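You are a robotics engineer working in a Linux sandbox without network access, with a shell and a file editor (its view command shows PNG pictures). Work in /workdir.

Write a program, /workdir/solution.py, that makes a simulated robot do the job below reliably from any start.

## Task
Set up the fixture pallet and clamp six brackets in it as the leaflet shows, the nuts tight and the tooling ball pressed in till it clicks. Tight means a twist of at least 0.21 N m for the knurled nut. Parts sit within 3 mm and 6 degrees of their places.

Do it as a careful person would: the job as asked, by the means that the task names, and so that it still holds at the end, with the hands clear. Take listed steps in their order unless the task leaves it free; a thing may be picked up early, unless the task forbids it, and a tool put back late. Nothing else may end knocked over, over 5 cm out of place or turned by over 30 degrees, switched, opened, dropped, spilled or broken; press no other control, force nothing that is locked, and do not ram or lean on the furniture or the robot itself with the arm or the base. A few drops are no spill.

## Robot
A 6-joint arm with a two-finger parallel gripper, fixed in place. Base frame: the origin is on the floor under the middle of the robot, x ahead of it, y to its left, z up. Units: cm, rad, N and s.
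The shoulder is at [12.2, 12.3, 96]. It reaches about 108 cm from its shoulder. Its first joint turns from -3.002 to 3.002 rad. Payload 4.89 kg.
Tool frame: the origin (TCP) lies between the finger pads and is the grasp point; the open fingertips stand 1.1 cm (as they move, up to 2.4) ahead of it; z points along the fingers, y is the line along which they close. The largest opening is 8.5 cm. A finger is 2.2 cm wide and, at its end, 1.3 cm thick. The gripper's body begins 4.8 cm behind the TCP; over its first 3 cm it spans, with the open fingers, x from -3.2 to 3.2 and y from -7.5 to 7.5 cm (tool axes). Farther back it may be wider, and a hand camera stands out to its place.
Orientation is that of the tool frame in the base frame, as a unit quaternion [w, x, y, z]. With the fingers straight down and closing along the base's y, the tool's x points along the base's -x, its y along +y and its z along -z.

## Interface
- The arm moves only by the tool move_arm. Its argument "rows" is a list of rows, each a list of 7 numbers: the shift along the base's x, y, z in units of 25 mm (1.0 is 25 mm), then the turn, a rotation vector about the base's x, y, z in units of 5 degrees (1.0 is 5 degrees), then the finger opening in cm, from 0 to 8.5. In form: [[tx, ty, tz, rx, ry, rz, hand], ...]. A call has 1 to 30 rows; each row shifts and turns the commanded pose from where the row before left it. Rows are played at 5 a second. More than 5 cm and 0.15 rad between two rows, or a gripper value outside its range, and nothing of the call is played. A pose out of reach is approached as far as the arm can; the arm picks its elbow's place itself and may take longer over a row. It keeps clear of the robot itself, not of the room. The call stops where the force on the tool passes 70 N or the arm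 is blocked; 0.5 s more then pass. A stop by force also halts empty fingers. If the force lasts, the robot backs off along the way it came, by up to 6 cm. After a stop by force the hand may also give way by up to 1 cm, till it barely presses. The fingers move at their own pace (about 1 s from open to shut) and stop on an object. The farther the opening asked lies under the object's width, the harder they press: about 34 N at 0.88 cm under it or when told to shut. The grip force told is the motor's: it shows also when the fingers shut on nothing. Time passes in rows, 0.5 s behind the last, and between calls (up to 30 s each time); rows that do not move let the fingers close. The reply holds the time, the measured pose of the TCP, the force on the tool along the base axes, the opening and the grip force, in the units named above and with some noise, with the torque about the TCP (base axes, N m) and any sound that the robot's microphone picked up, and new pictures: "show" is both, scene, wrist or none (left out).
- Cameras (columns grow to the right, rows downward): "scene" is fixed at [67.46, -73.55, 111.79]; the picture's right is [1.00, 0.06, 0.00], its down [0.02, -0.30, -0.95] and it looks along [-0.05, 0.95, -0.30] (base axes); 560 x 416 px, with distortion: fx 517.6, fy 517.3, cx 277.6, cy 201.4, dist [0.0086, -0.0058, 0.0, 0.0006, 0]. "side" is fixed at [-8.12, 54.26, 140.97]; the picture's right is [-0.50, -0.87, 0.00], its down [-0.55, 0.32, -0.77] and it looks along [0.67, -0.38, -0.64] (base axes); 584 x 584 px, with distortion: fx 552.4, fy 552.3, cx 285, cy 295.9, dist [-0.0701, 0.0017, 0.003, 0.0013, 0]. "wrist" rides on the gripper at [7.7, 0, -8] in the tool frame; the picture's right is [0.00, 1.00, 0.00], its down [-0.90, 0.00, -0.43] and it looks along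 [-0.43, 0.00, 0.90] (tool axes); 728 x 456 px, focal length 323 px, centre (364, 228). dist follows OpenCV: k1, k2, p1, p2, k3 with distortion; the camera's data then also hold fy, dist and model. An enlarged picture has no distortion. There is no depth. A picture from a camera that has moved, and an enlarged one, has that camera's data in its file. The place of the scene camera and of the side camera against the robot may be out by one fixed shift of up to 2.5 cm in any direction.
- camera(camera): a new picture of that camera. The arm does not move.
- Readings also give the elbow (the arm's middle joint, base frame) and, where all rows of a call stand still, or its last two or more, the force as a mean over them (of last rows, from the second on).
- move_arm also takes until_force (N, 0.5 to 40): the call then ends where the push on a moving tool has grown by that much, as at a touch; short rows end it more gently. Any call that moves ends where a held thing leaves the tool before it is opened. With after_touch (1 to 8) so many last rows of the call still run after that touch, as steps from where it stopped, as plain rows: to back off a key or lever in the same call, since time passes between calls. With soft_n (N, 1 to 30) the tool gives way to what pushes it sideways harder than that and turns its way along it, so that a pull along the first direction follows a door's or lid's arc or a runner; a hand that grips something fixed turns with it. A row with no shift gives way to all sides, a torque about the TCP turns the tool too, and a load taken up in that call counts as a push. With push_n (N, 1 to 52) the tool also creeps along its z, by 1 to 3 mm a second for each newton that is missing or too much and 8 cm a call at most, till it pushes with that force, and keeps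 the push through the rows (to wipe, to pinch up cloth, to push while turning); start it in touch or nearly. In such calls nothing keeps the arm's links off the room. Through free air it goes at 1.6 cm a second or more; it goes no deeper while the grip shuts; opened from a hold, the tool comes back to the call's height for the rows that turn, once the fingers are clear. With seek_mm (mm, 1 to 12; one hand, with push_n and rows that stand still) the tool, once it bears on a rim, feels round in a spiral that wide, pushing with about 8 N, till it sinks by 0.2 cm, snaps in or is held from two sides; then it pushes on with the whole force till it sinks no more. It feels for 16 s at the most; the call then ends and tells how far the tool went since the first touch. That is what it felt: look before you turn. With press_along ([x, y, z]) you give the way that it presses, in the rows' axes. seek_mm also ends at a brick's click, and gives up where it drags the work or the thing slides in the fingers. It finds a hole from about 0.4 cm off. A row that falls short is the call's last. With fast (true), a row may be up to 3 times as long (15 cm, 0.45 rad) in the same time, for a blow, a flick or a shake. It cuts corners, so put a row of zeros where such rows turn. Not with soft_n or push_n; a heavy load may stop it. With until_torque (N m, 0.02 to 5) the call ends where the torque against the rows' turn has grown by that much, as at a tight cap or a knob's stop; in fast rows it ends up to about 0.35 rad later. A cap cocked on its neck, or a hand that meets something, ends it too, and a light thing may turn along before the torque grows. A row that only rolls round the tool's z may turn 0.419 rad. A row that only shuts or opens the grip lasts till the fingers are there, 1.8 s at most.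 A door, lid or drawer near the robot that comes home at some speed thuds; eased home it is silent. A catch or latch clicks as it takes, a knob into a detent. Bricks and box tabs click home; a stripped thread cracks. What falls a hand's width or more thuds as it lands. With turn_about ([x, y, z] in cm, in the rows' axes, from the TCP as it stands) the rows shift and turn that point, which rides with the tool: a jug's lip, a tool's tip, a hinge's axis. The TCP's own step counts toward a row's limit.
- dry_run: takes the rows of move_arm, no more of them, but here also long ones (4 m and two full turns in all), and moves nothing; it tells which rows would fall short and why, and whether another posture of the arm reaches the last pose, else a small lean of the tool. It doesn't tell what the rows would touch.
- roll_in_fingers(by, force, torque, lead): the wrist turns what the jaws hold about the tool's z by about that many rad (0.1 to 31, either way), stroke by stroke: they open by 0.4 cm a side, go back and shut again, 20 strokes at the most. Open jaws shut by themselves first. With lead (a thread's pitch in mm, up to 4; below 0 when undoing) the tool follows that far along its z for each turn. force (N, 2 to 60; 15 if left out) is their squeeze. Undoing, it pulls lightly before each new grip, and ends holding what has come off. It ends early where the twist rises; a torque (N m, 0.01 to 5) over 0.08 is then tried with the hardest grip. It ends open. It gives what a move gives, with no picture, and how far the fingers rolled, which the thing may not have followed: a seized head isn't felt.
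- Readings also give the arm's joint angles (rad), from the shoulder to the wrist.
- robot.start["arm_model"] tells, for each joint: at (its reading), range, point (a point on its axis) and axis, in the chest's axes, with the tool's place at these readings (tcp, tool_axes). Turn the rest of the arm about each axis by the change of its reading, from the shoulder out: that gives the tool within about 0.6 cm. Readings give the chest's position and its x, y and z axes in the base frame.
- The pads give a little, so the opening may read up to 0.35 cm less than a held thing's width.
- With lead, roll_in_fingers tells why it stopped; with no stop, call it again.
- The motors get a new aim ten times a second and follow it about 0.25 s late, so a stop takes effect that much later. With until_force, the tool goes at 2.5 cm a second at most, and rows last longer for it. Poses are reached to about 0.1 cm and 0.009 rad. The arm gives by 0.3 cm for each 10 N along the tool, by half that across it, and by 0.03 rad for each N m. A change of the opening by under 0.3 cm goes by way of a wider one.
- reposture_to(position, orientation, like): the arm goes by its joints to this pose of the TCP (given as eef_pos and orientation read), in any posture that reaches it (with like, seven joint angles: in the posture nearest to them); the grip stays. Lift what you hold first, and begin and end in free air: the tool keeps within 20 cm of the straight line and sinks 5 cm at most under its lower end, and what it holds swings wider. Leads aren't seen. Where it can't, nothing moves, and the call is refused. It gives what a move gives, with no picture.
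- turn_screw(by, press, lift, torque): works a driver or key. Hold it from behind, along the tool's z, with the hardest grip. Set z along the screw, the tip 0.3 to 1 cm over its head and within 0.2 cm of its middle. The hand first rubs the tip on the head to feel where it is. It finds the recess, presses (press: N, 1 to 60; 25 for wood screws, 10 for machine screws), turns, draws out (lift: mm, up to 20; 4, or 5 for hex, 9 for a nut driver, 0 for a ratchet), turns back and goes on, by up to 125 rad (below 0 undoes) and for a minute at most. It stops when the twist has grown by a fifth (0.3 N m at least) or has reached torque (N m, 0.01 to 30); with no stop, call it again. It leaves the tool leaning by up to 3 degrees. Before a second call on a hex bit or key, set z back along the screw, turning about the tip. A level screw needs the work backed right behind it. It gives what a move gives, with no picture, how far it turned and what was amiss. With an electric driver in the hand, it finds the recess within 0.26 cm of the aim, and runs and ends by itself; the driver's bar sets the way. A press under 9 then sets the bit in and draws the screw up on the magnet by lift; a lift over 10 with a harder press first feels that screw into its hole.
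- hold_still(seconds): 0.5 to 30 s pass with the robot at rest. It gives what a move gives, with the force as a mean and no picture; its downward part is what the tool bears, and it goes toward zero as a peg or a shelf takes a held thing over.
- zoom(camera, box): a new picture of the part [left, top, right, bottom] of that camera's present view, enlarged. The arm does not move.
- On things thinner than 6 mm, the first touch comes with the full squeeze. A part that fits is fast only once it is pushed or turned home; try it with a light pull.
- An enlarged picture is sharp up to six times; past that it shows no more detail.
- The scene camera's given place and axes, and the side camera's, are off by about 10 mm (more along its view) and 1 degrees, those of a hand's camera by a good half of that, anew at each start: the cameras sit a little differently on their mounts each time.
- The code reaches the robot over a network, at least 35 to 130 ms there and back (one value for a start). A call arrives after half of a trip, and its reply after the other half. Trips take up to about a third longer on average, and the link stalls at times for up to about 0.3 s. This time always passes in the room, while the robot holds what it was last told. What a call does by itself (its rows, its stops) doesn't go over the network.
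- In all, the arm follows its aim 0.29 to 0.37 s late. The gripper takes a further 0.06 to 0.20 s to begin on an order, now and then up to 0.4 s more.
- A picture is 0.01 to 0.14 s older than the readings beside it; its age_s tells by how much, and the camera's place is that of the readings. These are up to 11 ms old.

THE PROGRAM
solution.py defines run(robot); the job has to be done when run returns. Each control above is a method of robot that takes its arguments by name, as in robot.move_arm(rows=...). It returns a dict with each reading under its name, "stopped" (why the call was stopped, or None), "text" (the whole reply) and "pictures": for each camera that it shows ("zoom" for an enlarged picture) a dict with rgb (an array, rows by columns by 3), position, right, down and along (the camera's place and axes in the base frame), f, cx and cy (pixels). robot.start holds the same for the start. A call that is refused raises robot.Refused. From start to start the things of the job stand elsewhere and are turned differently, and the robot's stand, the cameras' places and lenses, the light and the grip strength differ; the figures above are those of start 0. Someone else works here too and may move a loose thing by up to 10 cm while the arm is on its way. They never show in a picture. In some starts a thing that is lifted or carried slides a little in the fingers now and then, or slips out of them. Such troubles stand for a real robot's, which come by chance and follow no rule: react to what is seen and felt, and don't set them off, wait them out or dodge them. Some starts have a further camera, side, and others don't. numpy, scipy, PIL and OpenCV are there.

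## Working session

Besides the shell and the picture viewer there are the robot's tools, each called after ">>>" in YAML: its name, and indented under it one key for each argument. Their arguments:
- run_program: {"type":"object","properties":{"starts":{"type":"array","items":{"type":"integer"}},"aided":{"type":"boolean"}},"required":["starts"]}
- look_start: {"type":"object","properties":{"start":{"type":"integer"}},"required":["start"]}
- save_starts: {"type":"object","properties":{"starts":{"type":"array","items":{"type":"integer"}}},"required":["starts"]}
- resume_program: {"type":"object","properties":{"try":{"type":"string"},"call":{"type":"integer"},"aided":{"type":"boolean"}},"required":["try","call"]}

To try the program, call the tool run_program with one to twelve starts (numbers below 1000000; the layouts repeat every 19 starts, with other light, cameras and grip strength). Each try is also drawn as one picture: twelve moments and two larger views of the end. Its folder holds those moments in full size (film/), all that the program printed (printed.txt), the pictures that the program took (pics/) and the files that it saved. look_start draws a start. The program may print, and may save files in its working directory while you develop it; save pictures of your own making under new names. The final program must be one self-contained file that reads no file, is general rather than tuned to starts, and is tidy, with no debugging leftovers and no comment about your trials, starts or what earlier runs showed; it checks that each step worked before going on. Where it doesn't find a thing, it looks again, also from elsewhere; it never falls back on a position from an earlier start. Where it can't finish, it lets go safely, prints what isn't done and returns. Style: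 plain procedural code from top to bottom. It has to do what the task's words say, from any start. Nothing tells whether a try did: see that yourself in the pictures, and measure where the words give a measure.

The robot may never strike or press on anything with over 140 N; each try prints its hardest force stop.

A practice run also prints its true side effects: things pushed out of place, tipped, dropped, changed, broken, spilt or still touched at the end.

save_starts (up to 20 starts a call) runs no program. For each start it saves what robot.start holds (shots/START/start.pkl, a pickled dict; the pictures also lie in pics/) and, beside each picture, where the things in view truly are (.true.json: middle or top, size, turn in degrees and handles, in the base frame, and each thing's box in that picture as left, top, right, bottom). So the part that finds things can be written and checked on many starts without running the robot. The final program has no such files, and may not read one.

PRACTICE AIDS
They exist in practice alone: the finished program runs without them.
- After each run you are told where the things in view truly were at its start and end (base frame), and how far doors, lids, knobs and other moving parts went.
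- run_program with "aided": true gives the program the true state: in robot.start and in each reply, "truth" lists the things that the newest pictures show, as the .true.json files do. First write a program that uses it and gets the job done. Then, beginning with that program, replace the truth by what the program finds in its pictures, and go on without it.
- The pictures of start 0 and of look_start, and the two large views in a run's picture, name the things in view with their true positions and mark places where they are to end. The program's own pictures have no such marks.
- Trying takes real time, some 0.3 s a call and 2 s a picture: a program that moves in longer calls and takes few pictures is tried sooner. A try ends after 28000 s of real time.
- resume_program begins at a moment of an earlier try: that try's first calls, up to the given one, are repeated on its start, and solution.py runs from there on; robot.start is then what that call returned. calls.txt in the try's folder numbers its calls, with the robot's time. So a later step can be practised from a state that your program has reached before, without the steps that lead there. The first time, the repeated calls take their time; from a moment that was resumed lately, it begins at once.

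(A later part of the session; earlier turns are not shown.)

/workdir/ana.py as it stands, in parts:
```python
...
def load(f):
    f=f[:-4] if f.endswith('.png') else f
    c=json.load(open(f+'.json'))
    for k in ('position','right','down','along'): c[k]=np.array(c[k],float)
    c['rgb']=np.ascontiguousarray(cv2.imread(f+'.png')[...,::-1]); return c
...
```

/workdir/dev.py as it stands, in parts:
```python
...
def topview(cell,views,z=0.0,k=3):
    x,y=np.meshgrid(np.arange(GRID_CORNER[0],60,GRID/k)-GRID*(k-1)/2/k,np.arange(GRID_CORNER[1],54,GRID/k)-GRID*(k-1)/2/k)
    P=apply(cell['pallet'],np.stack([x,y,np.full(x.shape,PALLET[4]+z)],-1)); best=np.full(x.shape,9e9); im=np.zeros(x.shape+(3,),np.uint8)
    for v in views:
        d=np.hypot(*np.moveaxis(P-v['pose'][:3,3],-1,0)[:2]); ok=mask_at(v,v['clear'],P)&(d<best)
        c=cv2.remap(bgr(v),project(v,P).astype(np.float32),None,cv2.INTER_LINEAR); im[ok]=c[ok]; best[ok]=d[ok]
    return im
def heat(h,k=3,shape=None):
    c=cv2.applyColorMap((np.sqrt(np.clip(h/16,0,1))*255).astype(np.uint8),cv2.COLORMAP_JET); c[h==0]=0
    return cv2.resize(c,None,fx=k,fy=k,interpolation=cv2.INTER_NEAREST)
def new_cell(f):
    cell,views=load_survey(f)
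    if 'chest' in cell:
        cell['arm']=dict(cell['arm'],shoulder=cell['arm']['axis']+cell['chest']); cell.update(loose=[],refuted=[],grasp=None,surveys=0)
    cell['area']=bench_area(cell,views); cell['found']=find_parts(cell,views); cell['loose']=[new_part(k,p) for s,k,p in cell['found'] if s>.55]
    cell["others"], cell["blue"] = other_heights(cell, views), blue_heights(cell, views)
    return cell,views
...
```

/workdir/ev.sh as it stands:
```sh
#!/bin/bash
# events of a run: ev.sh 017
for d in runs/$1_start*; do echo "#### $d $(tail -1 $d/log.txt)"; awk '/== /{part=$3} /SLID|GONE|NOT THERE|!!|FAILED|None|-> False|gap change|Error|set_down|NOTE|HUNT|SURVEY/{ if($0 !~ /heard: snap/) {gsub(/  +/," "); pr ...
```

```bash
cd /workdir; cat src/h_place*; cat dev_log.py dev_fast.py dev_drop.py; cat t21.py; ls runs/019_start35 | head -80
```

```text
# ---------------------------------------------------------------- fitting a part

# Heights in the pallet's frame: of a seated part's underside, of the first thing that it meets on its way down,
# and of what the fingertips would meet.
SEAT = {"nest": 0.0, "bracket": 0.8, "strap": 3.8, "washer": 5.0, "nut": 5.6, "ball": 0.3}
ENTRY = {"nest": STUD_TOP, "bracket": 1.2, "strap": STUD_TOP, "washer": STUD_TOP, "nut": STUD_TOP, "ball": BUSH[2]}
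TIP_FLOOR = {"nest": 0.0, "bracket": 1.2, "strap": 3.0, "washer": 5.0, "nut": 5.0, "ball": BUSH[2]}
NUT_PITCH_MM, NUT_TWIST = 1.25, 0.33


def targets(cell):
    """Every part and its place, in the leaflet's order."""
    places = [("nest", x, 0, 0) for x in STUDS]
    places += [("bracket", x + side, 0, 0) for x in STUDS for side in (-2.4, 2.4)]
    places += [("strap", x, 0, 0) for x in STUDS]
    places += [(kind, x, 0, np.pi / 2) for kind in ("washer", "nut") for x in STUDS]
    places += [("ball", *BUSH[:2], np.pi / 2)]
    return [(kind, cell["pallet"] @ flat_pose(x, y, SEAT[kind], yaw)) for kind, x, y, yaw in places]


def height_left(cell, place):
    """How far the held part is above its seat."""
    return (cell["tool"] @ cell["grasp"]["held"])[2, 3] - place[2, 3]


def lower(cell, place, height, force):
    """Lower the held part towards a height above its seat, until it presses with the force."""
    goal = raised(place, height) @ inverse(cell["grasp"]["held"])
    return move(cell, [raised(cell["aim"], goal[2, 3] - cell["aim"][2, 3])], stride=0.3, until_force=force)


def line_up(cell, pose):
    """Bring the held part to a pose, as exactly as the arm can."""
    goal = pose @ inverse(cell["grasp"]["held"])
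    move(cell, [goal], stride=0.8, rest=1, until_force=10)
    settle(cell, goal)


def insert(cell, place):
    """Put the held part in its place; False if it will not go there or has left the fingers."""
    grasp = cell["grasp"]
    kind, entry = grasp["kind"], ENTRY[grasp["kind"]] - SEAT[grasp["kind"]]
    if travel(cell, raised(place, entry + 2.2) @ inverse(grasp["held"])):
        return False
    for attempt in range(5):
        if not measure_held(cell):
            return False
        aside = flat_pose(0.09 * np.cos(2.2 * attempt), 0.09 * np.sin(2.2 * attempt), 0) if attempt > 1 else np.eye(4)
        line_up(cell, raised(place @ aside, entry + 0.4))
        tips = (cell["tool"][2, 3] - finger_reach(grasp["width"])) - height_left(cell, place) - cell["pallet"][2, 3]
        stop_at = max(-0.3, TIP_FLOOR[kind] + 0.05 - tips)
        enough = {"nut": entry + 0.1, "ball": entry - 0.5}.get(kind, max(stop_at, 0) + 0.15)
        if kind == "nest" and (not lower(cell, place, entry - 1.0, 8) or height_left(cell, place) < entry - 0.5):
            lower(cell, place, 1.1, 25)
            if not measure_held(cell):
                return False
            if abs(difference(cell["tool"] @ grasp["held"], place)[5]) > 0.012:
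                line_up(cell, raised(place, 1.1))
        lower(cell, place, stop_at, 8)
        if (height_left(cell, place) > enough and not measure_held(cell)) or height_left(cell, place) > entry + 0.6:
            return False
        if enough < height_left(cell, place) < entry - 0.5:
            lower(cell, place, stop_at, 18)
        if height_left(cell, place) < enough + 0.35 * (kind == "nest"):
            return holding(cell)
        move(cell, [raised(cell["aim"], max(0.5, entry + 1.0 - height_left(cell, place)))], stride=0.8, rest=1)
    return False


def tighten(cell):
    """Run the held nut down in the fingers until it takes the twist; True if it did."""
    for _ in range(5):
        reply = note(cell, cell["robot"].roll_in_fingers(by=31, force=15, torque=NUT_TWIST, lead=NUT_PITCH_MM))
        cell["aim"] = cell["tool"]
        if reply["stopped"]:
            return "rose to the torque" in reply["stopped"]
    return False


def press_home(cell):
    """Press the held ball into the bush until it clicks; True if that was heard."""
    for force in (15, 22, 30, 38):
        if "snap" not in cell["heard"]:
            move(cell, [raised(cell["aim"], -1.5)], stride=0.1, until_force=force)
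    return "snap" in cell["heard"]


def measure_seat(cell, kind, target):
    """The pose of the part that is at a target under the hand; None if none is to be seen there."""
    model, fits = MODELS[kind], [(0.45, None)]
    view = close_view(cell, middle_of(kind, target), max(SIZE[kind]) / 2 + 0.8)
    add_screens(view, pieces_of([(other, pose) for other, pose in cell["placed"] if span(pose[:3, 3], target[:3, 3]) < 8]))
    play = 0.15 if kind == "bracket" else 0.05
    for height in (0, 0.4, 0.8):
        pose = raised(target, height)
        if kind not in ROUND and (height or kind == "strap"):
            pose = search([view], model, pose, 0.2, np.radians(np.arange(-90, 90, 2)), 0.08)[1]
        pose = refine([view], model, pose, (play, play, 0.2, 1e-4 if kind in ROUND else 0.02), (0.3, 0.2, 0.1, 0.06))
        fits.append((likeness([view], kind, pose, 0.05), pose))
        if fits[-1][0] > 0.8:
            break
    pose = best_of(fits)[1]
    return with_ends_told(view, pose) if kind == "bracket" and pose is not None else pose


def seated(pose, target):
    return (np.abs(difference(pose, target)) < (0.2, 0.2, 0.27, 1, 1, 0.06)).all()


def note_seat(cell, kind, target):
    """Count the part at a target under the hand as placed if it sits well, else as loose; look round if it is gone."""
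    pose = measure_seat(cell, kind, target)
    if pose is None:
        hunt(cell, kind, target[:3, 3])
    elif seated(pose, target):
        cell["placed"].append((kind, target))
    else:
        cell["loose"].append(new_part(kind, pose))


def fasten(cell, place, target):
    """Tighten the held nut or press the held ball home; take hold of it again if it is not both fast and down."""
    grasp = cell["grasp"]
    kind = grasp["kind"]
    for tries_left in (2, 1, 0):
        fast = tighten(cell) if kind == "nut" else press_home(cell)
        felt = raised(target, height_left(cell, place))
        let_go(cell, grasp["width"] + 1.2)
        seen = measure_seat(cell, kind, target)
        if fast and seated(felt if seen is None else seen, target):
            cell["placed"].append((kind, target))
            return
        if seen is None or not tries_left:
            break
        if not close_on(cell, dict(grasp, tool=raised(place, seen[2, 3] - place[2, 3]) @ inverse(grasp["held"]))):
            break
    hunt(cell, kind, target[:3, 3])


def check_placed(cell, near=None):
    """Look again at the uppermost parts that lie loose on the pallet, or at those of them near a point."""
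    for kind, target in list(cell["placed"]):
        covered = any(span(pose[:3, 3], target[:3, 3]) < 3 and pose[2, 3] > target[2, 3] + 0.3 for _, pose in cell["placed"])
        if not (covered or kind in ("nut", "ball") or (near is not None and span(near, target[:3, 3]) > 14)):
            travel(cell, viewpoint(cell, middle_of(kind, target), 20, 0), OPEN)
            cell["placed"] = [item for item in cell["placed"] if item[1] is not target]
            note_seat(cell, kind, target)


def fit_part(cell, part, target):
    """Take a part and fit it at the target, or stand it where it can be taken better; if it falls, look for it."""
    kind, mishap = part["kind"], None
    if pick(cell, part, target):
        grasp, cell["heard"] = cell["grasp"], ""
        places = placings(cell, kind, target, grasp["held"]) if grasp["fit"] else []
        if not (places and insert(cell, places[0])):
            mishap = target[:3, 3] if places else None
            if holding(cell):
                set_down(cell, target)
        elif kind in ("nut", "ball"):
            fasten(cell, places[0], target)
        else:
            let_go(cell, grasp["width"] + 1.2)
            note_seat(cell, kind, target)
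    if cell["grasp"]:
        mishap, cell["grasp"] = cell["tool"][:3, 3], None
    if mishap is not None:
        check_placed(cell, mishap)
        hunt(cell, kind, mishap)


# ---------------------------------------------------------------- the job

def assemble(cell):
    """Fill the first empty place, again and again, until all are filled or nothing comes of it any more."""
    places, most, setbacks, stage = targets(cell), 0, 0, "nest"
    survey(cell)
    while setbacks < 16:
        empty = [(kind, target) for kind, target in places if all(target is not pose for _, pose in cell["placed"])]
        if not empty:
            return
        kind, target = empty[0]
        if kind != stage:
            stage = kind
            check_placed(cell)
            continue
        part = easiest_part(cell, kind, target)
        if part:
            fit_part(cell, part, target)
        else:
            search_bench(cell, kind)
        setbacks = 0 if len(cell["placed"]) > most else setbacks + (1 if part else 3)
        most = max(most, len(cell["placed"]))


def run(robot):
    cell = open_cell(robot)
    try:
        for _ in range(3):
            pallet = find_pallet(cell)
            if pallet is not None and calibrate(cell, pallet):
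                assemble(cell)
                move(cell, [raised(cell["aim"], 10)], rest=1)
                break
    except robot.Refused as refusal:
        print("The robot refused a call:", refusal)
        cell["aim"] = cell["tool"]
        if cell["grasp"]:
            move(cell, [raised(cell["aim"], -15)], stride=0.5, until_force=5)
            let_go(cell, cell["grasp"]["opening"])
    left = [f"{count} x {kind}" for kind, count in still_needed(cell).items() if count and kind in SEAT]
    print("Not done: " + ", ".join(left) + " not fitted." if left else "All parts are fitted, tight and checked.")

# ======== development logging (not part of the final program)
import pickle,builtins,time as _time,traceback
LOG=open('log.txt','w'); np.set_printoptions(precision=2,suppress=True,linewidth=170)
G={'n':0,'pic':0,'t':0,'view':None,'surveys':0,'t0':_time.time(),'truth':None,'quiet':0}
def log(*a): builtins.print('%4d'%G['n'],*a,file=LOG,flush=True)
def deg(d): return None if d is None else np.r_[d[:3],np.degrees(d[3:])]
class Count:
    def __init__(s,r): s.r=r; s.start=r.start; s.Refused=r.Refused
    def __getattr__(s,k):
        def f(**kw):
            G['n']+=1; r=getattr(s.r,k)(**kw)
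            if r.get('truth'): G['truth']=r['truth']
            st=r.get('stopped'); h=[l for l in r['text'].split('\n') if l.startswith('heard')]
            if k=='roll_in_fingers': log('     ROLL',[l for l in r['text'].split('\n') if l.split(':')[0] in('eef_pos','fingers rolled','strokes','stopped','heard','wrist_force')])
            elif (st and 'changed by as much' not in st) or h: log('     !!',k,st and st[:70],h,r.get('eef_pos'),r.get('finger_gap'),r.get('wrist_force'))
            return r
        return f
def slim(v): return {k:v[k] for k in ('f','pose','centre','tool','gains')}|{'png':cv2.imencode('.png',v['rgb'])[1],'gap':v.get('gap')}|({'focus':v['focus']>0} if 'focus' in v else {})
def bare(cell): return {k:v for k,v in cell.items() if k not in('robot','reply','lens')}
def overlay(view,model,pose):
    im=np.ascontiguousarray(view['rgb'][...,::-1]).copy()
    if pose is not None:
        for p in seen_edges(view,model,pose)[1]: cv2.circle(im,tuple((p*16).astype(int)),14,(255,0,255),-1,cv2.LINE_AA,4)
    return im
def shot(model,pose,name):
    cv2.imwrite('d%04d_%s.jpg'%(G['n'],name),overlay(G['view'],model,pose))
    pickle.dump((slim(G['view']),pose),open('d%04d_%s.pkl'%(G['n'],name),'wb'))
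def wrapped(name):
    def deco(f):
        old=globals()[name]; globals()[name]=lambda *a,**k: f(old,*a,**k)
    return deco
def inP(cell,pose):
    q=inverse(cell['pallet'])@pose; t=np.degrees(np.arccos(np.clip(q[2,2],-1,1)))
    return '[%.1f %.1f %.1f y%.0f%s]'%(*q[:3,3],np.degrees(yaw_of(q)),' t%.0f'%t if t>1 else '')
@wrapped('make_view')
def _(old,cell,*a,**k): v=old(cell,*a,**k); v['gap']=cell['gap']; G['view']=v; G['cell']=cell; return v
@wrapped('calibrate')
def _(old,cell,p): r=old(cell,p); log('calibrate',r,r and cell['pallet'][:3,3],r and np.degrees(yaw_of(cell['pallet']))); return r
@wrapped('find_parts')
def _(old,cell,views):
    G['surveys']+=1; pickle.dump(dict(cell=bare(cell),views=[slim(v) for v in views]),open('survey%d.pkl'%G['surveys'],'wb'))
    t=_time.time(); r=old(cell,views); log('SURVEY %.0fs'%(_time.time()-t))
    for k in COUNT: log('   ',k,' '.join('%.2f@%s'%(s,inP(cell,p)) for s,kk,p in r if kk==k))
    return r
@wrapped('survey')
def _(old,cell):
    r=old(cell); log('   lacking',[k for k in COUNT if lacking(cell,k)], 'NOTE' if any(lacking(cell,k) for k in COUNT) else ''); return r
@wrapped('fit_any_way_up')
def _(old,cell,views,kind,place,radius):
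    t=_time.time(); r=old(cell,views,kind,place,radius)
    pickle.dump(dict(cell=bare(cell),views=[slim(v) for v in views],kind=kind,place=place,radius=radius,result=r),open('h%04d_%s.pkl'%(G['n'],kind),'wb'))
    cv2.imwrite('h%04d_%s.jpg'%(G['n'],kind),np.hstack([overlay(v,MODELS[kind],r[1]) for v in views]))
    log('   HUNT',kind,'r',radius,'%.2f'%r[0],inP(cell,r[1])); return r
@wrapped('close_on')
def _(old,cell,g):
    if g['cost']>.5: log('   grasp cost %.2f fit %d w %.1f open %.1f lean %.0f posture %s'%(g['cost'],g['fit'],g['width'],g['opening'],np.degrees(np.arcsin(-g['tool'][2,0])),np.array(posture(cell,g['tool']))))
    G['in_close']=g; r=old(cell,g); G['in_close']=None
    if not r: log('   NOTE close_on failed')
    return r
@wrapped('move')
def _(old,cell,*a,**k):
    gap=cell['gap']; f=cell['reply']['grip_force']; r=old(cell,*a,**k); g=G.get('in_close')
    if g and r: log('     NOTE descent stop',deg(difference(cell['tool'],g['tool'])),cell['reply']['wrist_force'],cell['reply']['wrist_torque'],'gap',cell['gap'])
    if g and a[1:]==(0,) and not -.4<cell['gap']-g['width']<.3: log('     NOTE closed to',cell['gap'])
    if f>8 and gap>.5 and cell['opening']==0 and abs(cell['gap']-gap)>.3: log('     gap change',gap,cell['gap'],'at',inP(cell,cell['tool']))
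    return r
@wrapped('look_closely')
def _(old,cell,kind,pose):
    r=old(cell,kind,pose); shot(MODELS[kind],pose if r is None else r,kind+'_look')
    log('   look',kind,'NOT THERE %s %.2f'%(inP(cell,pose),G['best']) if r is None else '%s %.2f moved %s'%(inP(cell,r),likeness([G['view']],kind,r,.05),deg(difference(r,pose))[[0,1,2,5]]), [round(agreement(G['view'],MODELS['bores'],r@flat_pose(0,0,0,t),.06),2) for t in (0,np.pi)] if kind=='bracket' and r is not None else '', 'NOTE flipped' if r is not None and r[2,2]*pose[2,2]<-.9 else ''); return r
@wrapped('best_of')
def _(old,a): r=old(a); G['best']=r[0]; return r
@wrapped('measure_held')
def _(old,cell):
    grasp=cell['grasp']; kind=grasp['kind']; h=grasp['held']; r=old(cell)
    if r:
        p=cell['tool']@grasp['held']; d=deg(difference(grasp['held'],h)); shot(MODELS[kind],p,kind+'_held'); a=agreement(G['view'],MODELS[kind],p,.04)
        log('   held %.2f'%a,d,'SLID' if np.abs(d[:3]).max()>.25 or np.abs(d[3:]).max()>5 else '','NOTE poor' if a<.5 else '')
    else: log('   held GONE gap',cell['gap'])
    return r
@wrapped('lower')
def _(old,cell,target,height,force):
    grasp=cell['grasp']; a=deg(difference(cell['tool']@grasp['held'],target)); r=old(cell,target,height,force); log('   lower',force,bool(r),'from',a[:2],'to',deg(difference(cell['tool']@grasp['held'],target)),cell['reply']['wrist_force']); return r
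@wrapped('measure_seat')
def _(old,cell,kind,target):
    r=old(cell,kind,target); p=target if r is None else r; shot(MODELS[kind],p,kind+'_seat'); log('   seat',kind,None if r is None else deg(difference(r,target)),'%.2f'%likeness([G['view']],kind,p,.05),'' if r is not None and (seated(r,target) or kind=='nut') else 'NOTE'); return r
@wrapped('choose_spot')
def _(old,cell,target):
    t=_time.time(); r=old(cell,target); log('   set_down at',inP(cell,r),'%.0fs'%(_time.time()-t)); return r
for _n in ('pick','insert','tighten','press_home'):
    @wrapped(_n)
    def _(old,cell,*a,_n=_n):
        r=old(cell,*a)
        if not r: log('  ',_n,'-> False gap',cell['gap'])
        return r
@wrapped('fit_part')
def _(old,cell,part,target):
    log('==',part['kind'],inP(cell,part['pose']),'to',inP(cell,target),'sim %.0f real %.0f'%(cell['reply']['time_s'],_time.time()-G['t0'])); return old(cell,part,target)
@wrapped('run')
def _(old,robot):
    try: old(Count(robot))
    except Exception: log(traceback.format_exc()); raise
    log('END real %.0f'%(_time.time()-G['t0']),{k:v for k,v in still_needed(G['cell']).items() if v})
def fasten(cell,place,target,_old=fasten):
    if cell['grasp']['kind']=='ball': return _old(cell,place,target)
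    let_go(cell,4.2); cell['placed'].append(('nut',target))
# deliberately drop parts, tilted, on their way to the pallet
import os
_rng=np.random.default_rng(int.from_bytes(os.urandom(4),'little')); G['drops']={}
@wrapped('insert')
def _(old,cell,place):
    kind=cell['grasp']['kind']; d=G['drops']
    if d.get(kind,0)<1 and _rng.random()<{'nest':.5,'bracket':.35,'ball':.7}.get(kind,.5):
        d[kind]=d.get(kind,0)+1
        a=cell['tool'][:3,3]; p=a+(place[:3,3]-a)*_rng.uniform(.1,.9); q=apply(inverse(cell['pallet']),p); q[1]=max(q[1],-2); p=apply(cell['pallet'],q)
        for _ in range(20):
            pose=make_pose((p[0],p[1],cell['bench']+_rng.uniform(13,16)),unit(_rng.normal(size=3))*(1,1,0)*_rng.uniform(0,.2 if kind=='nest' else .9))@tool_pose((0,0,0),bearing_of(cell,p)+_rng.uniform(-1,1))
            if reachable(cell,pose,2): break
        else: return old(cell,place)
        travel(cell,pose)
        log('   NOTE SABOTAGE drop at',inP(cell,cell['tool']))
        move(cell,[],cell['grasp']['width']+2,rest=3)
        return False
    return old(cell,place)
from dev import *
s=pickle.load(open('runs/019_start35/h0084_nest.pkl','rb')); c=s['cell']
cell,views=load_survey('runs/019_start35/survey1.pkl')
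a=topview(cell,views,0,3); h=heat(np.maximum(c['others'],c['blue']),3)
for im in (a,h):
    for x in range(-60,60,20): cv2.putText(im,str(x),(int((x+68)/.4*3),12),0,.45,(255,255,255),1)
    for y in range(-10,55,10): cv2.putText(im,str(y),(2,int((y+22)/.4*3)),0,.45,(255,255,255),1)
cv2.imwrite('m.png',np.vstack([a[40:],h[:,:a.shape[1]]]))
print(np.unique(c['others']))
calls.txt
d0033_washer_look.jpg
d0033_washer_look.pkl
d0037_bracket_look.jpg
d0037_bracket_look.pkl
d0041_ball_look.jpg
d0041_ball_look.pkl
d0045_washer_look.jpg
d0045_washer_look.pkl
d0049_washer_look.jpg
d0049_washer_look.pkl
d0053_nest_look.jpg
d0053_nest_look.pkl
d0087_nest_look.jpg
d0087_nest_look.pkl
d0109_nest_look.jpg
d0109_nest_look.pkl
d0120_nest_held.jpg
d0120_nest_held.pkl
d0126_nest_held.jpg
d0126_nest_held.pkl
d0130_nest_seat.jpg
d0130_nest_seat.pkl
d0134_nest_look.jpg
d0134_nest_look.pkl
d0165_nest_look.jpg
d0165_nest_look.pkl
d0177_nest_held.jpg
d0177_nest_held.pkl
d0182_nest_held.jpg
d0182_nest_held.pkl
d0186_nest_seat.jpg
d0186_nest_seat.pkl
d0190_nest_look.jpg
d0190_nest_look.pkl
d0200_nest_held.jpg
d0200_nest_held.pkl
d0204_nest_held.jpg
d0204_nest_held.pkl
d0208_nest_seat.jpg
d0208_nest_seat.pkl
d0212_nest_seat.jpg
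d0212_nest_seat.pkl
d0215_nest_seat.jpg
d0215_nest_seat.pkl
d0218_nest_seat.jpg
d0218_nest_seat.pkl
d0221_bracket_look.jpg
d0221_bracket_look.pkl
d0232_bracket_held.jpg
d0232_bracket_held.pkl
d0238_bracket_seat.jpg
d0238_bracket_seat.pkl
d0242_bracket_look.jpg
d0242_bracket_look.pkl
d0252_bracket_held.jpg
d0252_bracket_held.pkl
d0258_bracket_seat.jpg
d0258_bracket_seat.pkl
d0262_bracket_look.jpg
d0262_bracket_look.pkl
d0291_bracket_look.jpg
d0291_bracket_look.pkl
d0322_bracket_look.jpg
d0322_bracket_look.pkl
d0334_bracket_held.jpg
d0334_bracket_held.pkl
d0340_bracket_seat.jpg
d0340_bracket_seat.pkl
d0344_bracket_look.jpg
d0344_bracket_look.pkl
d0353_bracket_held.jpg
d0353_bracket_held.pkl
d0359_bracket_seat.jpg
d0359_bracket_seat.pkl
d0363_bracket_look.jpg
d0363_bracket_look.pkl
d0375_bracket_held.jpg
d0375_bracket_held.pkl
d0382_bracket_seat.jpg
```

```bash
cd /workdir; cat dev.py; cat evs.sh; ls runs/019_start35 | grep -E '^(h|s).*pkl' | tr '\n' ' '
```

```text
import json,cv2,numpy as np,glob,os
for _f in sorted(glob.glob('/workdir/src/*.py')): exec(compile(open(_f).read(),_f,'exec'))
np.set_printoptions(precision=3,suppress=True,linewidth=170)
def rawview(f):
    f=f[:-4] if f.endswith('.png') else f
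    c=json.load(open(f+'.json')); P=np.eye(4)
    P[:3,:3]=Rotation.from_matrix(np.array([c['right'],c['down'],c['along']]).T).as_matrix(); P[:3,3]=c['position']
    return dict(rgb=np.ascontiguousarray(cv2.imread(f+'.png')[...,::-1]),pose=P,f=c['f'],centre=np.array([c['cx'],c['cy']])-.5,screens=[],name=f,gains=None)
def draw(view,model,pose,im=None,col=(255,0,255),scale=1):
    if im is None: im=cv2.resize(np.ascontiguousarray(view['rgb'][...,::-1]),None,fx=scale,fy=scale,interpolation=cv2.INTER_CUBIC)
    pts,pix,n=seen_edges(view,model,pose)
    for p in pix: cv2.circle(im,tuple((((p+.5)*scale-.5)*16).astype(int)),14,col,-1,cv2.LINE_AA,4)
    return im
def edge_report(model,scene,reach=0.15):
    """per fixed edge: shift that would fit best"""
    for k,(P,T) in enumerate(model['edges']):
        circle=np.linalg.norm(T.mean(0))<0.1; c=P.mean(0)
        def sc(v): return scene
        A=[];b=[];w=[]
        m=dict(model,edges=[(P,T)],rods=[],balls=[])
        for view,pose in scene:
            pts,pix,n=seen_edges(view,m,pose)
            if not len(pts): continue
            off,cl=match_edges(view,pix,n,max(2,reach*pixels_per_cm(view,pose)))
            ds=[np.tile(e,(len(pts),1)) for e in np.eye(3)]+([unit(pts-c)] if circle else [])
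            A.append(np.stack([np.sum((project(view,apply(pose,pts+1e-3*d))-pix)*n,1)/1e-3 for d in ds],1)); b.append(off); w.append(cl)
        if not A: continue
        A=np.vstack(A);b=np.concatenate(b);w=np.concatenate(w); x=np.zeros(A.shape[1])
        for s in (6,3,2,1,1,.7):
            ww=w/(1+((A@x-b)/s)**2)**2; x=np.linalg.solve(A.T@(A*ww[:,None])+np.eye(len(x))*5,A.T@(ww*b))
        print(k,'circle' if circle else 'line',c,('r %.3f'%np.linalg.norm(P[0]-c)) if circle else T[0],'->',c+x[:3],('r %.3f'%(np.linalg.norm(P[0]-c)+x[3])) if circle else '','n %d inl %.2f'%(len(b),ww.mean()))
def bundle(build,dims,scene_of,spread,reaches,dimspread=None,verbose=True,x0=None):
    """like fit_edges, with the model's dimensions free. dims: dict"""
    names=list(dims); d0=np.array([dims[k] for k in names],float); nd=len(names)
    sp=np.r_[[ (dimspread or {}).get(k,0.3) for k in names],spread]; x=np.zeros(len(sp))
    if x0 is not None: x[nd:]=x0
    B=lambda x: build(**dict(zip(names,d0+x[:nd])))
    def allp(m,view,pose):
        eye=apply(inverse(pose),view['pose'][:3,3]); e=outline(m,eye); return np.vstack([a[0] for a in e])
    for reach in reaches:
        m=B(x); M=[]
        for view,pose in scene_of(x[nd:]):
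            pts,pix,n=seen_edges(view,m,pose); A=allp(m,view,pose)
            from scipy.spatial import cKDTree
            idx=cKDTree(A).query(pts)[1]
            rp=max(2,reach*pixels_per_cm(view,pose)); off,cl=match_edges(view,pix,n,rp)
            M.append((idx,pix+off[:,None]*n,n,cl,np.full(len(pts),rp),pts,len(A)))
        def res(x,m=None):
            return np.concatenate([np.sum((project(view,apply(pose,k[5] if m is None else allp(m,view,pose)[k[0]]))-k[1])*k[2],1) for (view,pose),k in zip(scene_of(x[nd:]),M)])
        r=res(x); J=[]
        for j,e in enumerate(np.eye(len(x))):
            J.append((res(x+1e-6*e,B(x+1e-6*e) if j<nd else None)-r)/1e-6)
        J=np.stack(J,1); cl=np.concatenate([k[3] for k in M]); sc=.3*np.concatenate([k[4] for k in M]); ch=np.zeros(len(x))
        for wd in (2.5,1.5,1,1):
            w=cl/(1+((r+J@ch)/(wd*sc))**2)**2/(3*sc)**2
            H=J.T@(J*w[:,None])+np.diag(sp**-2.); ch=-np.linalg.solve(H,J.T@(w*r)+x/sp**2)
        x=x+ch
    sd=np.sqrt(np.diag(np.linalg.inv(H)))
    if verbose: print({k:'%.3f+-%.3f'%(v,s) for k,v,s in zip(names,d0+x[:nd],sd)},'median miss px %.2f'%np.median(np.abs(r[cl>.5])))
    return B(x),x[nd:]
import pickle,mont
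def survey_data(i):
    d=glob.glob(f'/workdir/runs/00[678]_start{i}/survey.pkl')[0]; s=pickle.load(open(d,'rb'))
    T=json.load(open(f'/workdir/shots/{i}/pics/000_scene.true.json'))['things']
    g=balance(s['views'][2]['rgb'])
    for v in s['views']: v['gains']=g; add_screens(v,[apply(v['tool'],c) for c in hand_pieces(8.5)])
    return s['cell'],s['views'],T
def bgr(v): return np.ascontiguousarray(v['rgb'][...,::-1])
def fat(v):
    v=dict(v); v['rgb']=cv2.imdecode(v['png'],1); add_screens(v,[apply(v['tool'],c) for c in hand_pieces(v['gap'])]); return v
def dshot(f):
    v,p=pickle.load(open(f,'rb')); return fat(v),p
def deg(d): return np.r_[d[:3],np.degrees(d[3:])]
def load_survey(f):
    s=pickle.load(open(f,'rb')); return s['cell'],[fat(v) for v in s['views']]
def topview(cell,views,z=0.0,k=3):
    x,y=np.meshgrid(np.arange(GRID_CORNER[0],60,GRID/k)-GRID*(k-1)/2/k,np.arange(GRID_CORNER[1],54,GRID/k)-GRID*(k-1)/2/k)
    P=apply(cell['pallet'],np.stack([x,y,np.full(x.shape,PALLET[4]+z)],-1)); best=np.full(x.shape,9e9); im=np.zeros(x.shape+(3,),np.uint8)
    for v in views:
        d=np.hypot(*np.moveaxis(P-v['pose'][:3,3],-1,0)[:2]); ok=mask_at(v,v['clear'],P)&(d<best)
        c=cv2.remap(bgr(v),project(v,P).astype(np.float32),None,cv2.INTER_LINEAR); im[ok]=c[ok]; best[ok]=d[ok]
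    return im
def heat(h,k=3,shape=None):
    c=cv2.applyColorMap((np.sqrt(np.clip(h/16,0,1))*255).astype(np.uint8),cv2.COLORMAP_JET); c[h==0]=0
    return cv2.resize(c,None,fx=k,fy=k,interpolation=cv2.INTER_NEAREST)
def new_cell(f):
    cell,views=load_survey(f)
    if 'chest' in cell:
        cell['arm']=dict(cell['arm'],shoulder=cell['arm']['axis']+cell['chest']); cell.update(loose=[],refuted=[],grasp=None,surveys=0)
    cell['area']=bench_area(cell,views); cell['found']=find_parts(cell,views); cell['loose']=[new_part(k,p) for s,k,p in cell['found'] if s>.55]
    cell["others"], cell["blue"] = other_heights(cell, views), blue_heights(cell, views)
    return cell,views
def inP(cell,pose): q=inverse(cell['pallet'])@pose; return np.r_[q[:3,3],np.degrees(yaw_of(q))].round(1)
#!/bin/bash
# evs.sh run start [max lines]: terse events
./ev.sh $1 200 | sed -n "/start$2 /,/####/p" | grep -v 'pick -> False\|insert -> False\|####\|close_on failed\|heard: thud' | sed 's/ <[a-z]*>//; s/NOTE //; s/descent stop \(\[[^]]*\]\).*/STOP \1/' | awk '{k=$2 $3; if(k==p && $2!="HUNT"){c++; next} if(c) print "   (+" c " more)"; c=0; p=k; print}' | cut -c1-${4:-90} | head -${3:-40}
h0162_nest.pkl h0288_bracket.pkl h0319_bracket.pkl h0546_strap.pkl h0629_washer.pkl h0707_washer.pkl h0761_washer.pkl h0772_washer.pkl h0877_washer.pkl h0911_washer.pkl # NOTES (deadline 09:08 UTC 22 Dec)
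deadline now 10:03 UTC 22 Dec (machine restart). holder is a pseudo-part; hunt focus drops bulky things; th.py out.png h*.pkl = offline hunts
run 019 (sabotage: ~5 deliberate drops per start, mostly over the pallet): 0/12 finished; starts used now also 19,23,24,31,35,36,37
TODO after 019: A keep hand out of leaflet (false candidates -> 70/100 N stops); B ball likeness weak (.52 true, .5 false on washers); C finger lands on white plate corner; D bracket model needs bores for side fits;
 E turning over loops (19: no spot); F on-pallet drops (strap on brackets, washer in gaps); black/red sample decoys; route carries beside the pallet.  evs.sh RUN START = terse events
```

```bash
cd /workdir; sed -i 's/h0084_nest/h0162_nest/' t21.py; python3 t21.py
```

```text
Traceback (most recent call last):
  File "/workdir/t21.py", line 3, in <module>
    cell,views=load_survey('runs/019_start35/survey1.pkl')
               ~~~~~~~~~~~^^^^^^^^^^^^^^^^^^^^^^^^^^^^^^^^
  File "/workdir/dev.py", line 75, in load_survey
    s=pickle.load(open(f,'rb')); return s['cell'],[fat(v) for v in s['views']]
                  ~~~~^^^^^^^^
FileNotFoundError: [Errno 2] No such file or directory: 'runs/019_start35/survey1.pkl'
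```

View /workdir/m.png

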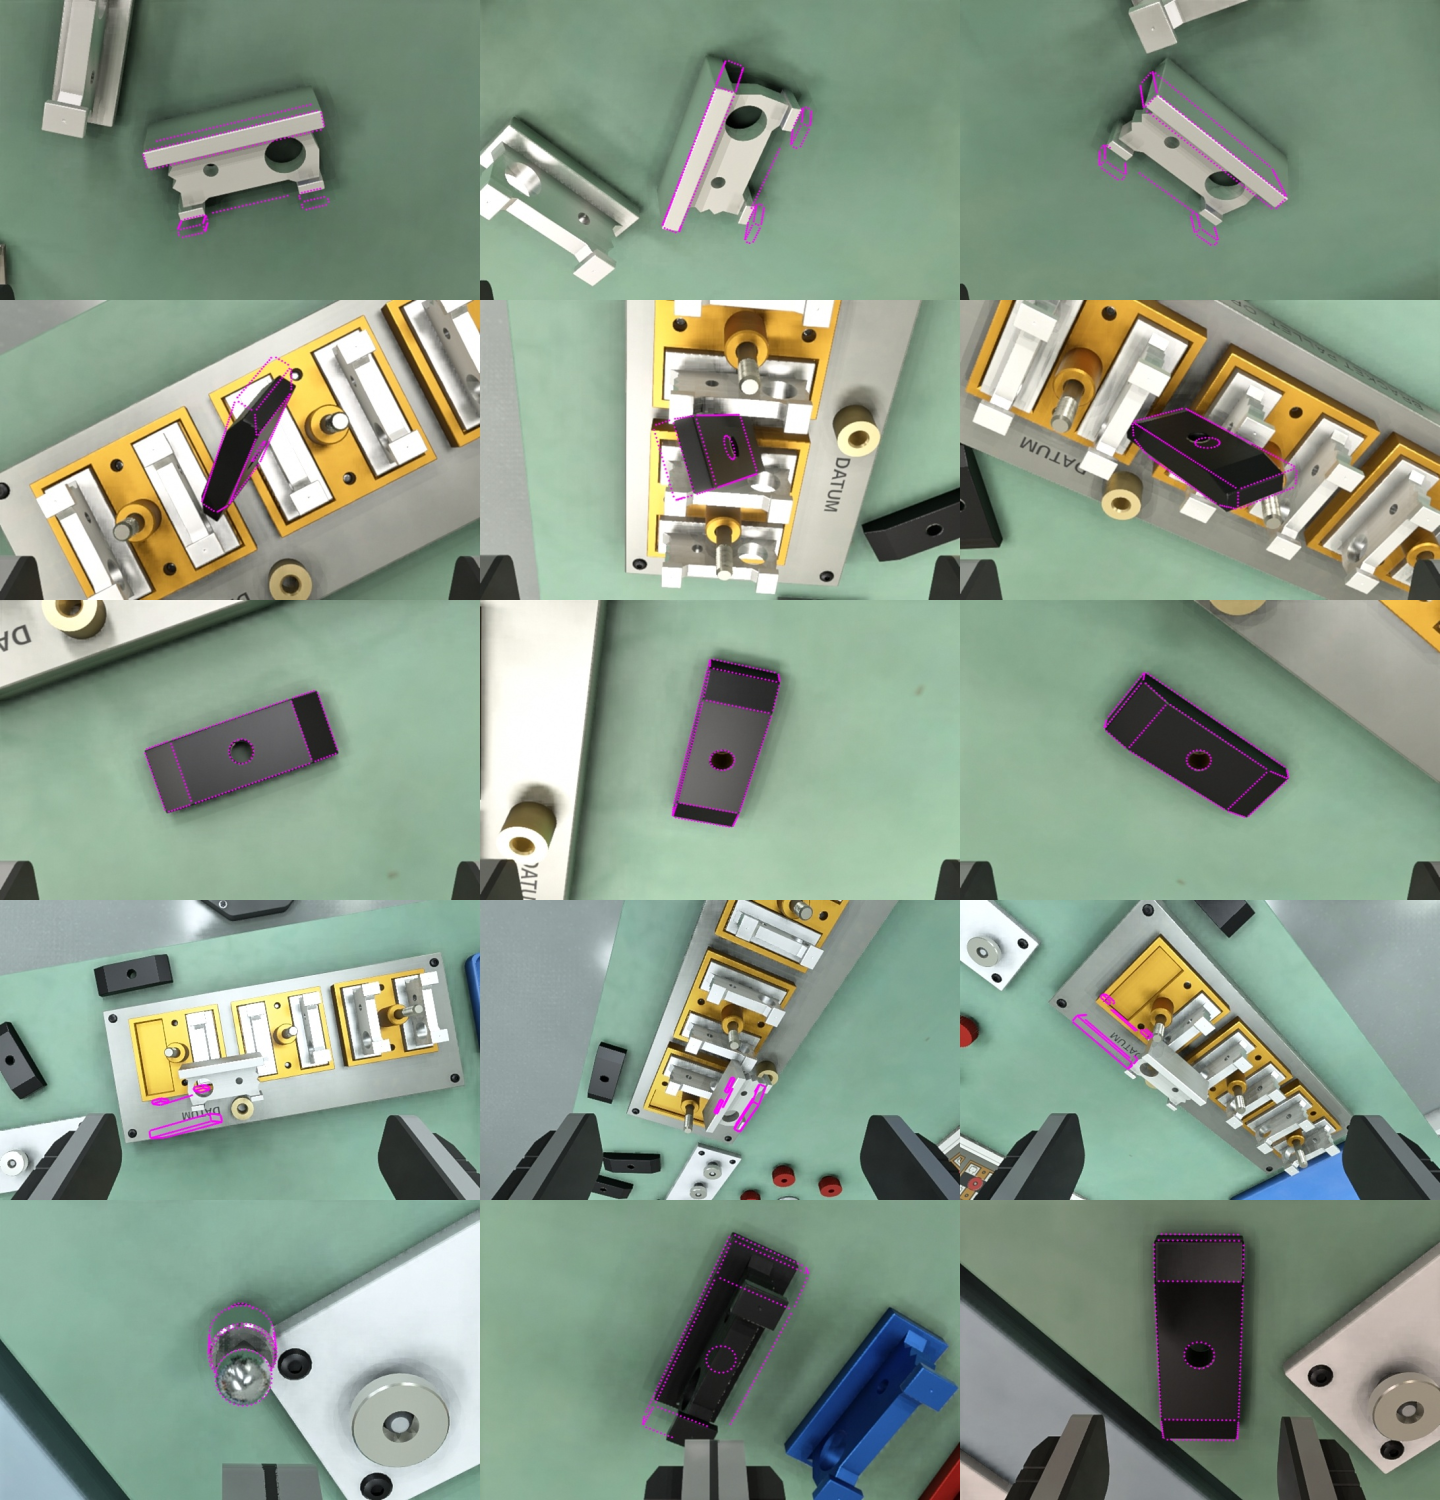

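```bash
cd /workdir; for d in runs/018* runs/019*; do echo $d $(ls $d | grep -c .) $(ls $d | grep -E '^survey' | tr '\n' ' '); done; ls runs/019_start35 | grep -v '^d0' | tr '\n' ' '; df -h . | tail -1; du -sh runs
```

```text
runs/018_start20 206 survey1.pkl
runs/018_start21 178 survey1.pkl
runs/018_start22 175 survey1.pkl survey2.pkl survey3.pkl survey4.pkl survey5.pkl survey6.pkl
runs/018_start25 166 survey1.pkl
runs/018_start26 205 survey1.pkl survey2.pkl
runs/018_start27 200 survey1.pkl
runs/018_start28 180 survey1.pkl
runs/018_start29 174 survey1.pkl
runs/018_start30 202 survey1.pkl
runs/018_start32 196 survey1.pkl
runs/018_start33 203 survey1.pkl survey2.pkl survey3.pkl survey4.pkl
runs/018_start34 206 survey1.pkl
runs/019_start19 170
runs/019_start20 262
runs/019_start21 232
runs/019_start22 308
runs/019_start23 218
runs/019_start24 154
runs/019_start26 278
runs/019_start30 237
runs/019_start31 225
runs/019_start35 240
runs/019_start36 214
runs/019_start37 274
calls.txt film.png h0075_nest.jpg h0084_nest.jpg h0097_nest.jpg h0106_nest.jpg h0153_nest.jpg h0162_nest.jpg h0162_nest.pkl h0279_bracket.jpg h0288_bracket.jpg h0288_bracket.pkl h0310_bracket.jpg h0319_bracket.jpg h0319_bracket.pkl h0537_strap.jpg h0546_strap.jpg h0546_strap.pkl h0620_washer.jpg h0629_washer.jpg h0629_washer.pkl h0707_washer.jpg h0707_washer.pkl h0716_washer.jpg h0761_washer.jpg h0761_washer.pkl h0772_washer.jpg h0772_washer.pkl h0784_washer.jpg h0823_washer.jpg h0832_washer.jpg h0868_washer.jpg h0877_washer.jpg h0877_washer.pkl h0911_washer.jpg h0911_washer.pkl h0921_washer.jpg h0968_washer.jpg h0977_washer.jpg log.txt printed.txt solution.py /dev/vda        252G  4.0G   78G   5% /
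2.5G	runs
```

```bash
cd /workdir; cat > t21.py <<'E'
from dev import *
import sys
out=[]
for f in sys.argv[1:]:
    cell,views=new_cell(f)
    a=topview(cell,views,0,2); h=heat(np.maximum(cell['others'],cell['blue']),2)
    c=cv2.findContours(cv2.resize(cell['area'],None,fx=2,fy=2,interpolation=cv2.INTER_NEAREST),cv2.RETR_EXTERNAL,cv2.CHAIN_APPROX_SIMPLE)[0]
    for im in (a,h):
        cv2.drawContours(im,c,-1,(255,0,255),1)
        for x in range(-60,60,20): cv2.putText(im,str(x),(int((x+68)/.4*2),12),0,.45,(255,255,255),1)
        for y in range(-10,55,10): cv2.putText(im,str(y),(2,int((y+22)/.4*2)),0,.45,(255,255,255),1)
    out.append(np.hstack([a[:h.shape[0],:h.shape[1]],h]))
cv2.imwrite('m.png',np.vstack(out))
E
rm m.png; time python3 t21.py runs/018_start20/survey1.pkl runs/018_start22/survey1.pkl runs/018_start26/survey1.pkl
```

```text
real	0m51.527s
user	0m51.234s
sys	0m0.452s
```

View /workdir/m.png

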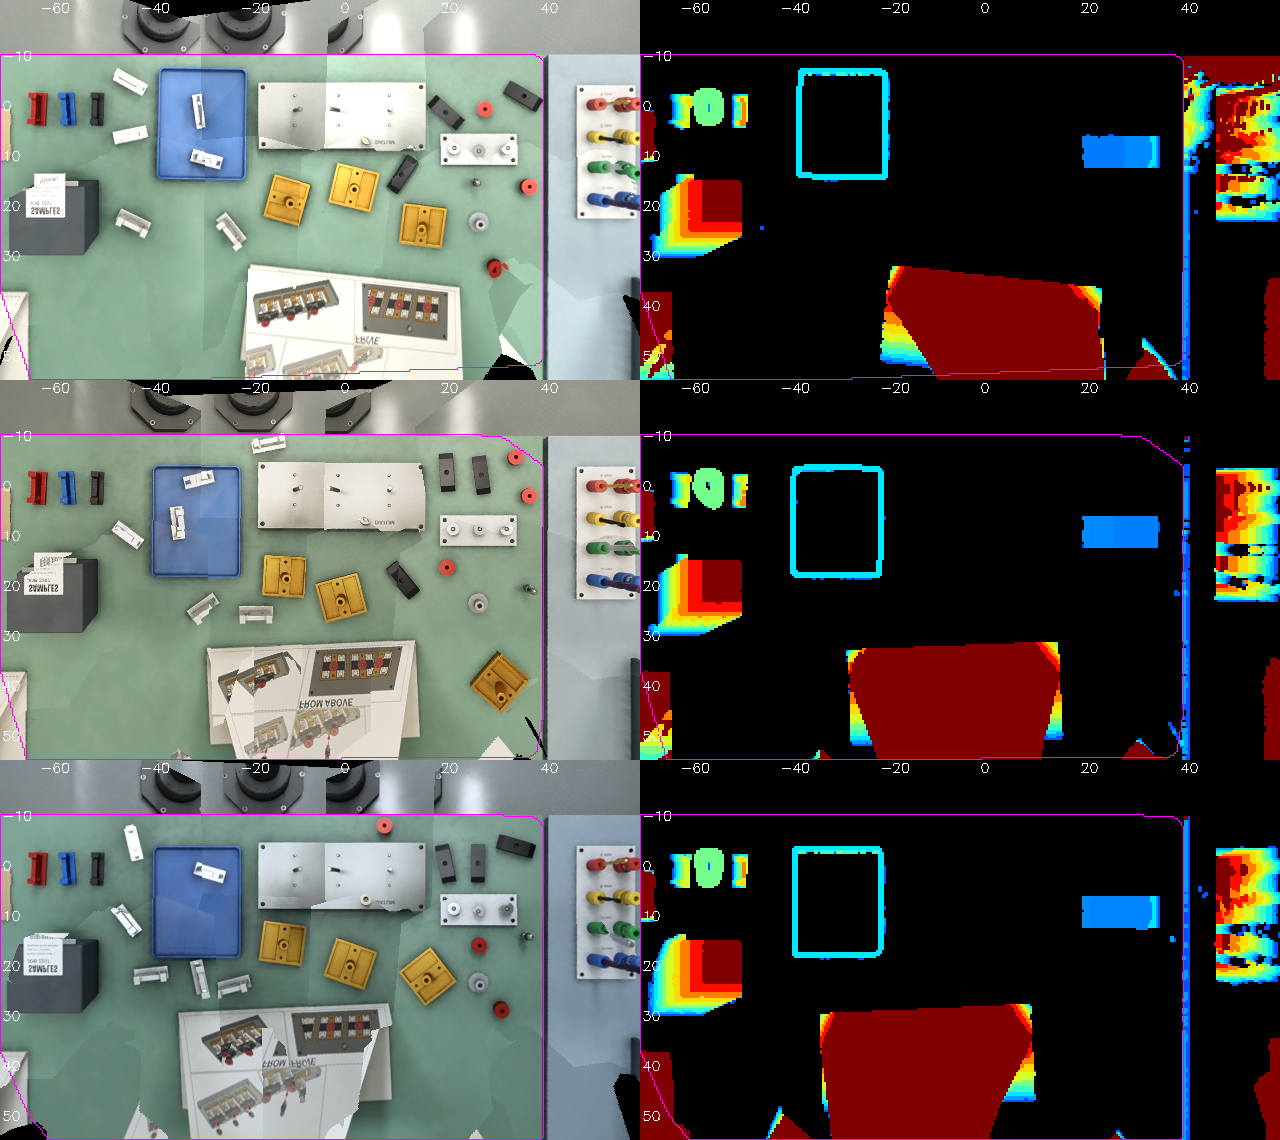

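```bash
cd /workdir; python3 - <<'E'
import json,glob
for i in (0,3,7):
    for cam in ('scene','side'):
        try: T=json.load(open(f'shots/{i}/pics/000_{cam}.true.json'))['things']
        except Exception as e: continue
        if cam=='scene' and i==0: print([t['name'] for t in T])
        for t in T:
            if 'leaf' in t['name'] or 'plate' in t['name'] or 'box' in t['name']: print(i,cam,{k:v for k,v in t.items() if k!='box'})
E
grep -n '!!' runs/019*/log.txt | grep -v 'thud\|snap' | cut -c1-220 | head -20; cat ev.sh
```

```text
['twin nest', 'pallet bracket', 'pallet bracket', 'strap clamp', 'thick washer', 'twin nest', 'pallet bracket', 'pallet bracket', 'strap clamp', 'thick washer', 'twin nest', 'pallet bracket', 'pallet bracket', 'strap clamp', 'thick washer', 'knurled nut']
runs/019_start22/log.txt:27:  92      !! move_arm stopped in row 1: the held thing left the tool; the commanded pose is  [] [62.13, 47.75, 84.17] 0.0 [-0.1, -0.2, 0.6]
runs/019_start24/log.txt:78: 284      !! move_arm stopped in row 4: the held thing left the tool; the commanded pose is  [] [33.06, 74.99, 89.68] 0.0 [-0.4, 0.4, 0.3]
runs/019_start26/log.txt:172: 650      !! move_arm stopped in row 6: the held thing left the tool; the commanded pose is  [] [76.0, 13.78, 80.55] 0.0 [0.0, 0.4, 0.0]
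runs/019_start31/log.txt:149: 550      !! move_arm stopped in row 19: the force on the tool passed its limit at 70 N (the [] [60.65, 75.08, 88.92] 0.52 [-2.5, -4.7, 3.3]
runs/019_start35/log.txt:37: 143      !! move_arm stopped in row 2: the held thing left the tool; the commanded pose is  [] [63.06, 29.15, 84.02] 0.0 [-0.3, 0.3, -0.9]
runs/019_start35/log.txt:72: 269      !! move_arm stopped in row 2: the held thing left the tool; the commanded pose is  [] [39.98, 47.37, 83.98] 0.0 [-0.2, 0.2, 0.0]
runs/019_start35/log.txt:198: 751      !! move_arm stopped in row 3: the force on the tool passed its limit at 100 N (the [] [74.31, 63.19, 90.08] 0.01 [-4.2, -9.3, 11.2]
runs/019_start36/log.txt:122: 471      !! move_arm stopped in row 12: the held thing left the tool; the commanded pose is [] [60.53, 23.41, 86.95] 0.03 [-0.9, 0.2, 0.7]
#!/bin/bash
# events of a run: ev.sh 017
for d in runs/$1_start*; do echo "#### $d $(tail -1 $d/log.txt)"; awk '/== /{part=$3} /SLID|GONE|NOT THERE|!!|FAILED|None|-> False|gap change|Error|set_down|NOTE|HUNT|SURVEY/{ if($0 !~ /heard: snap/) {gsub(/  +/," "); print substr($0,1,'${2:-130}') " <" part ">"}}' $d/log.txt; done
```

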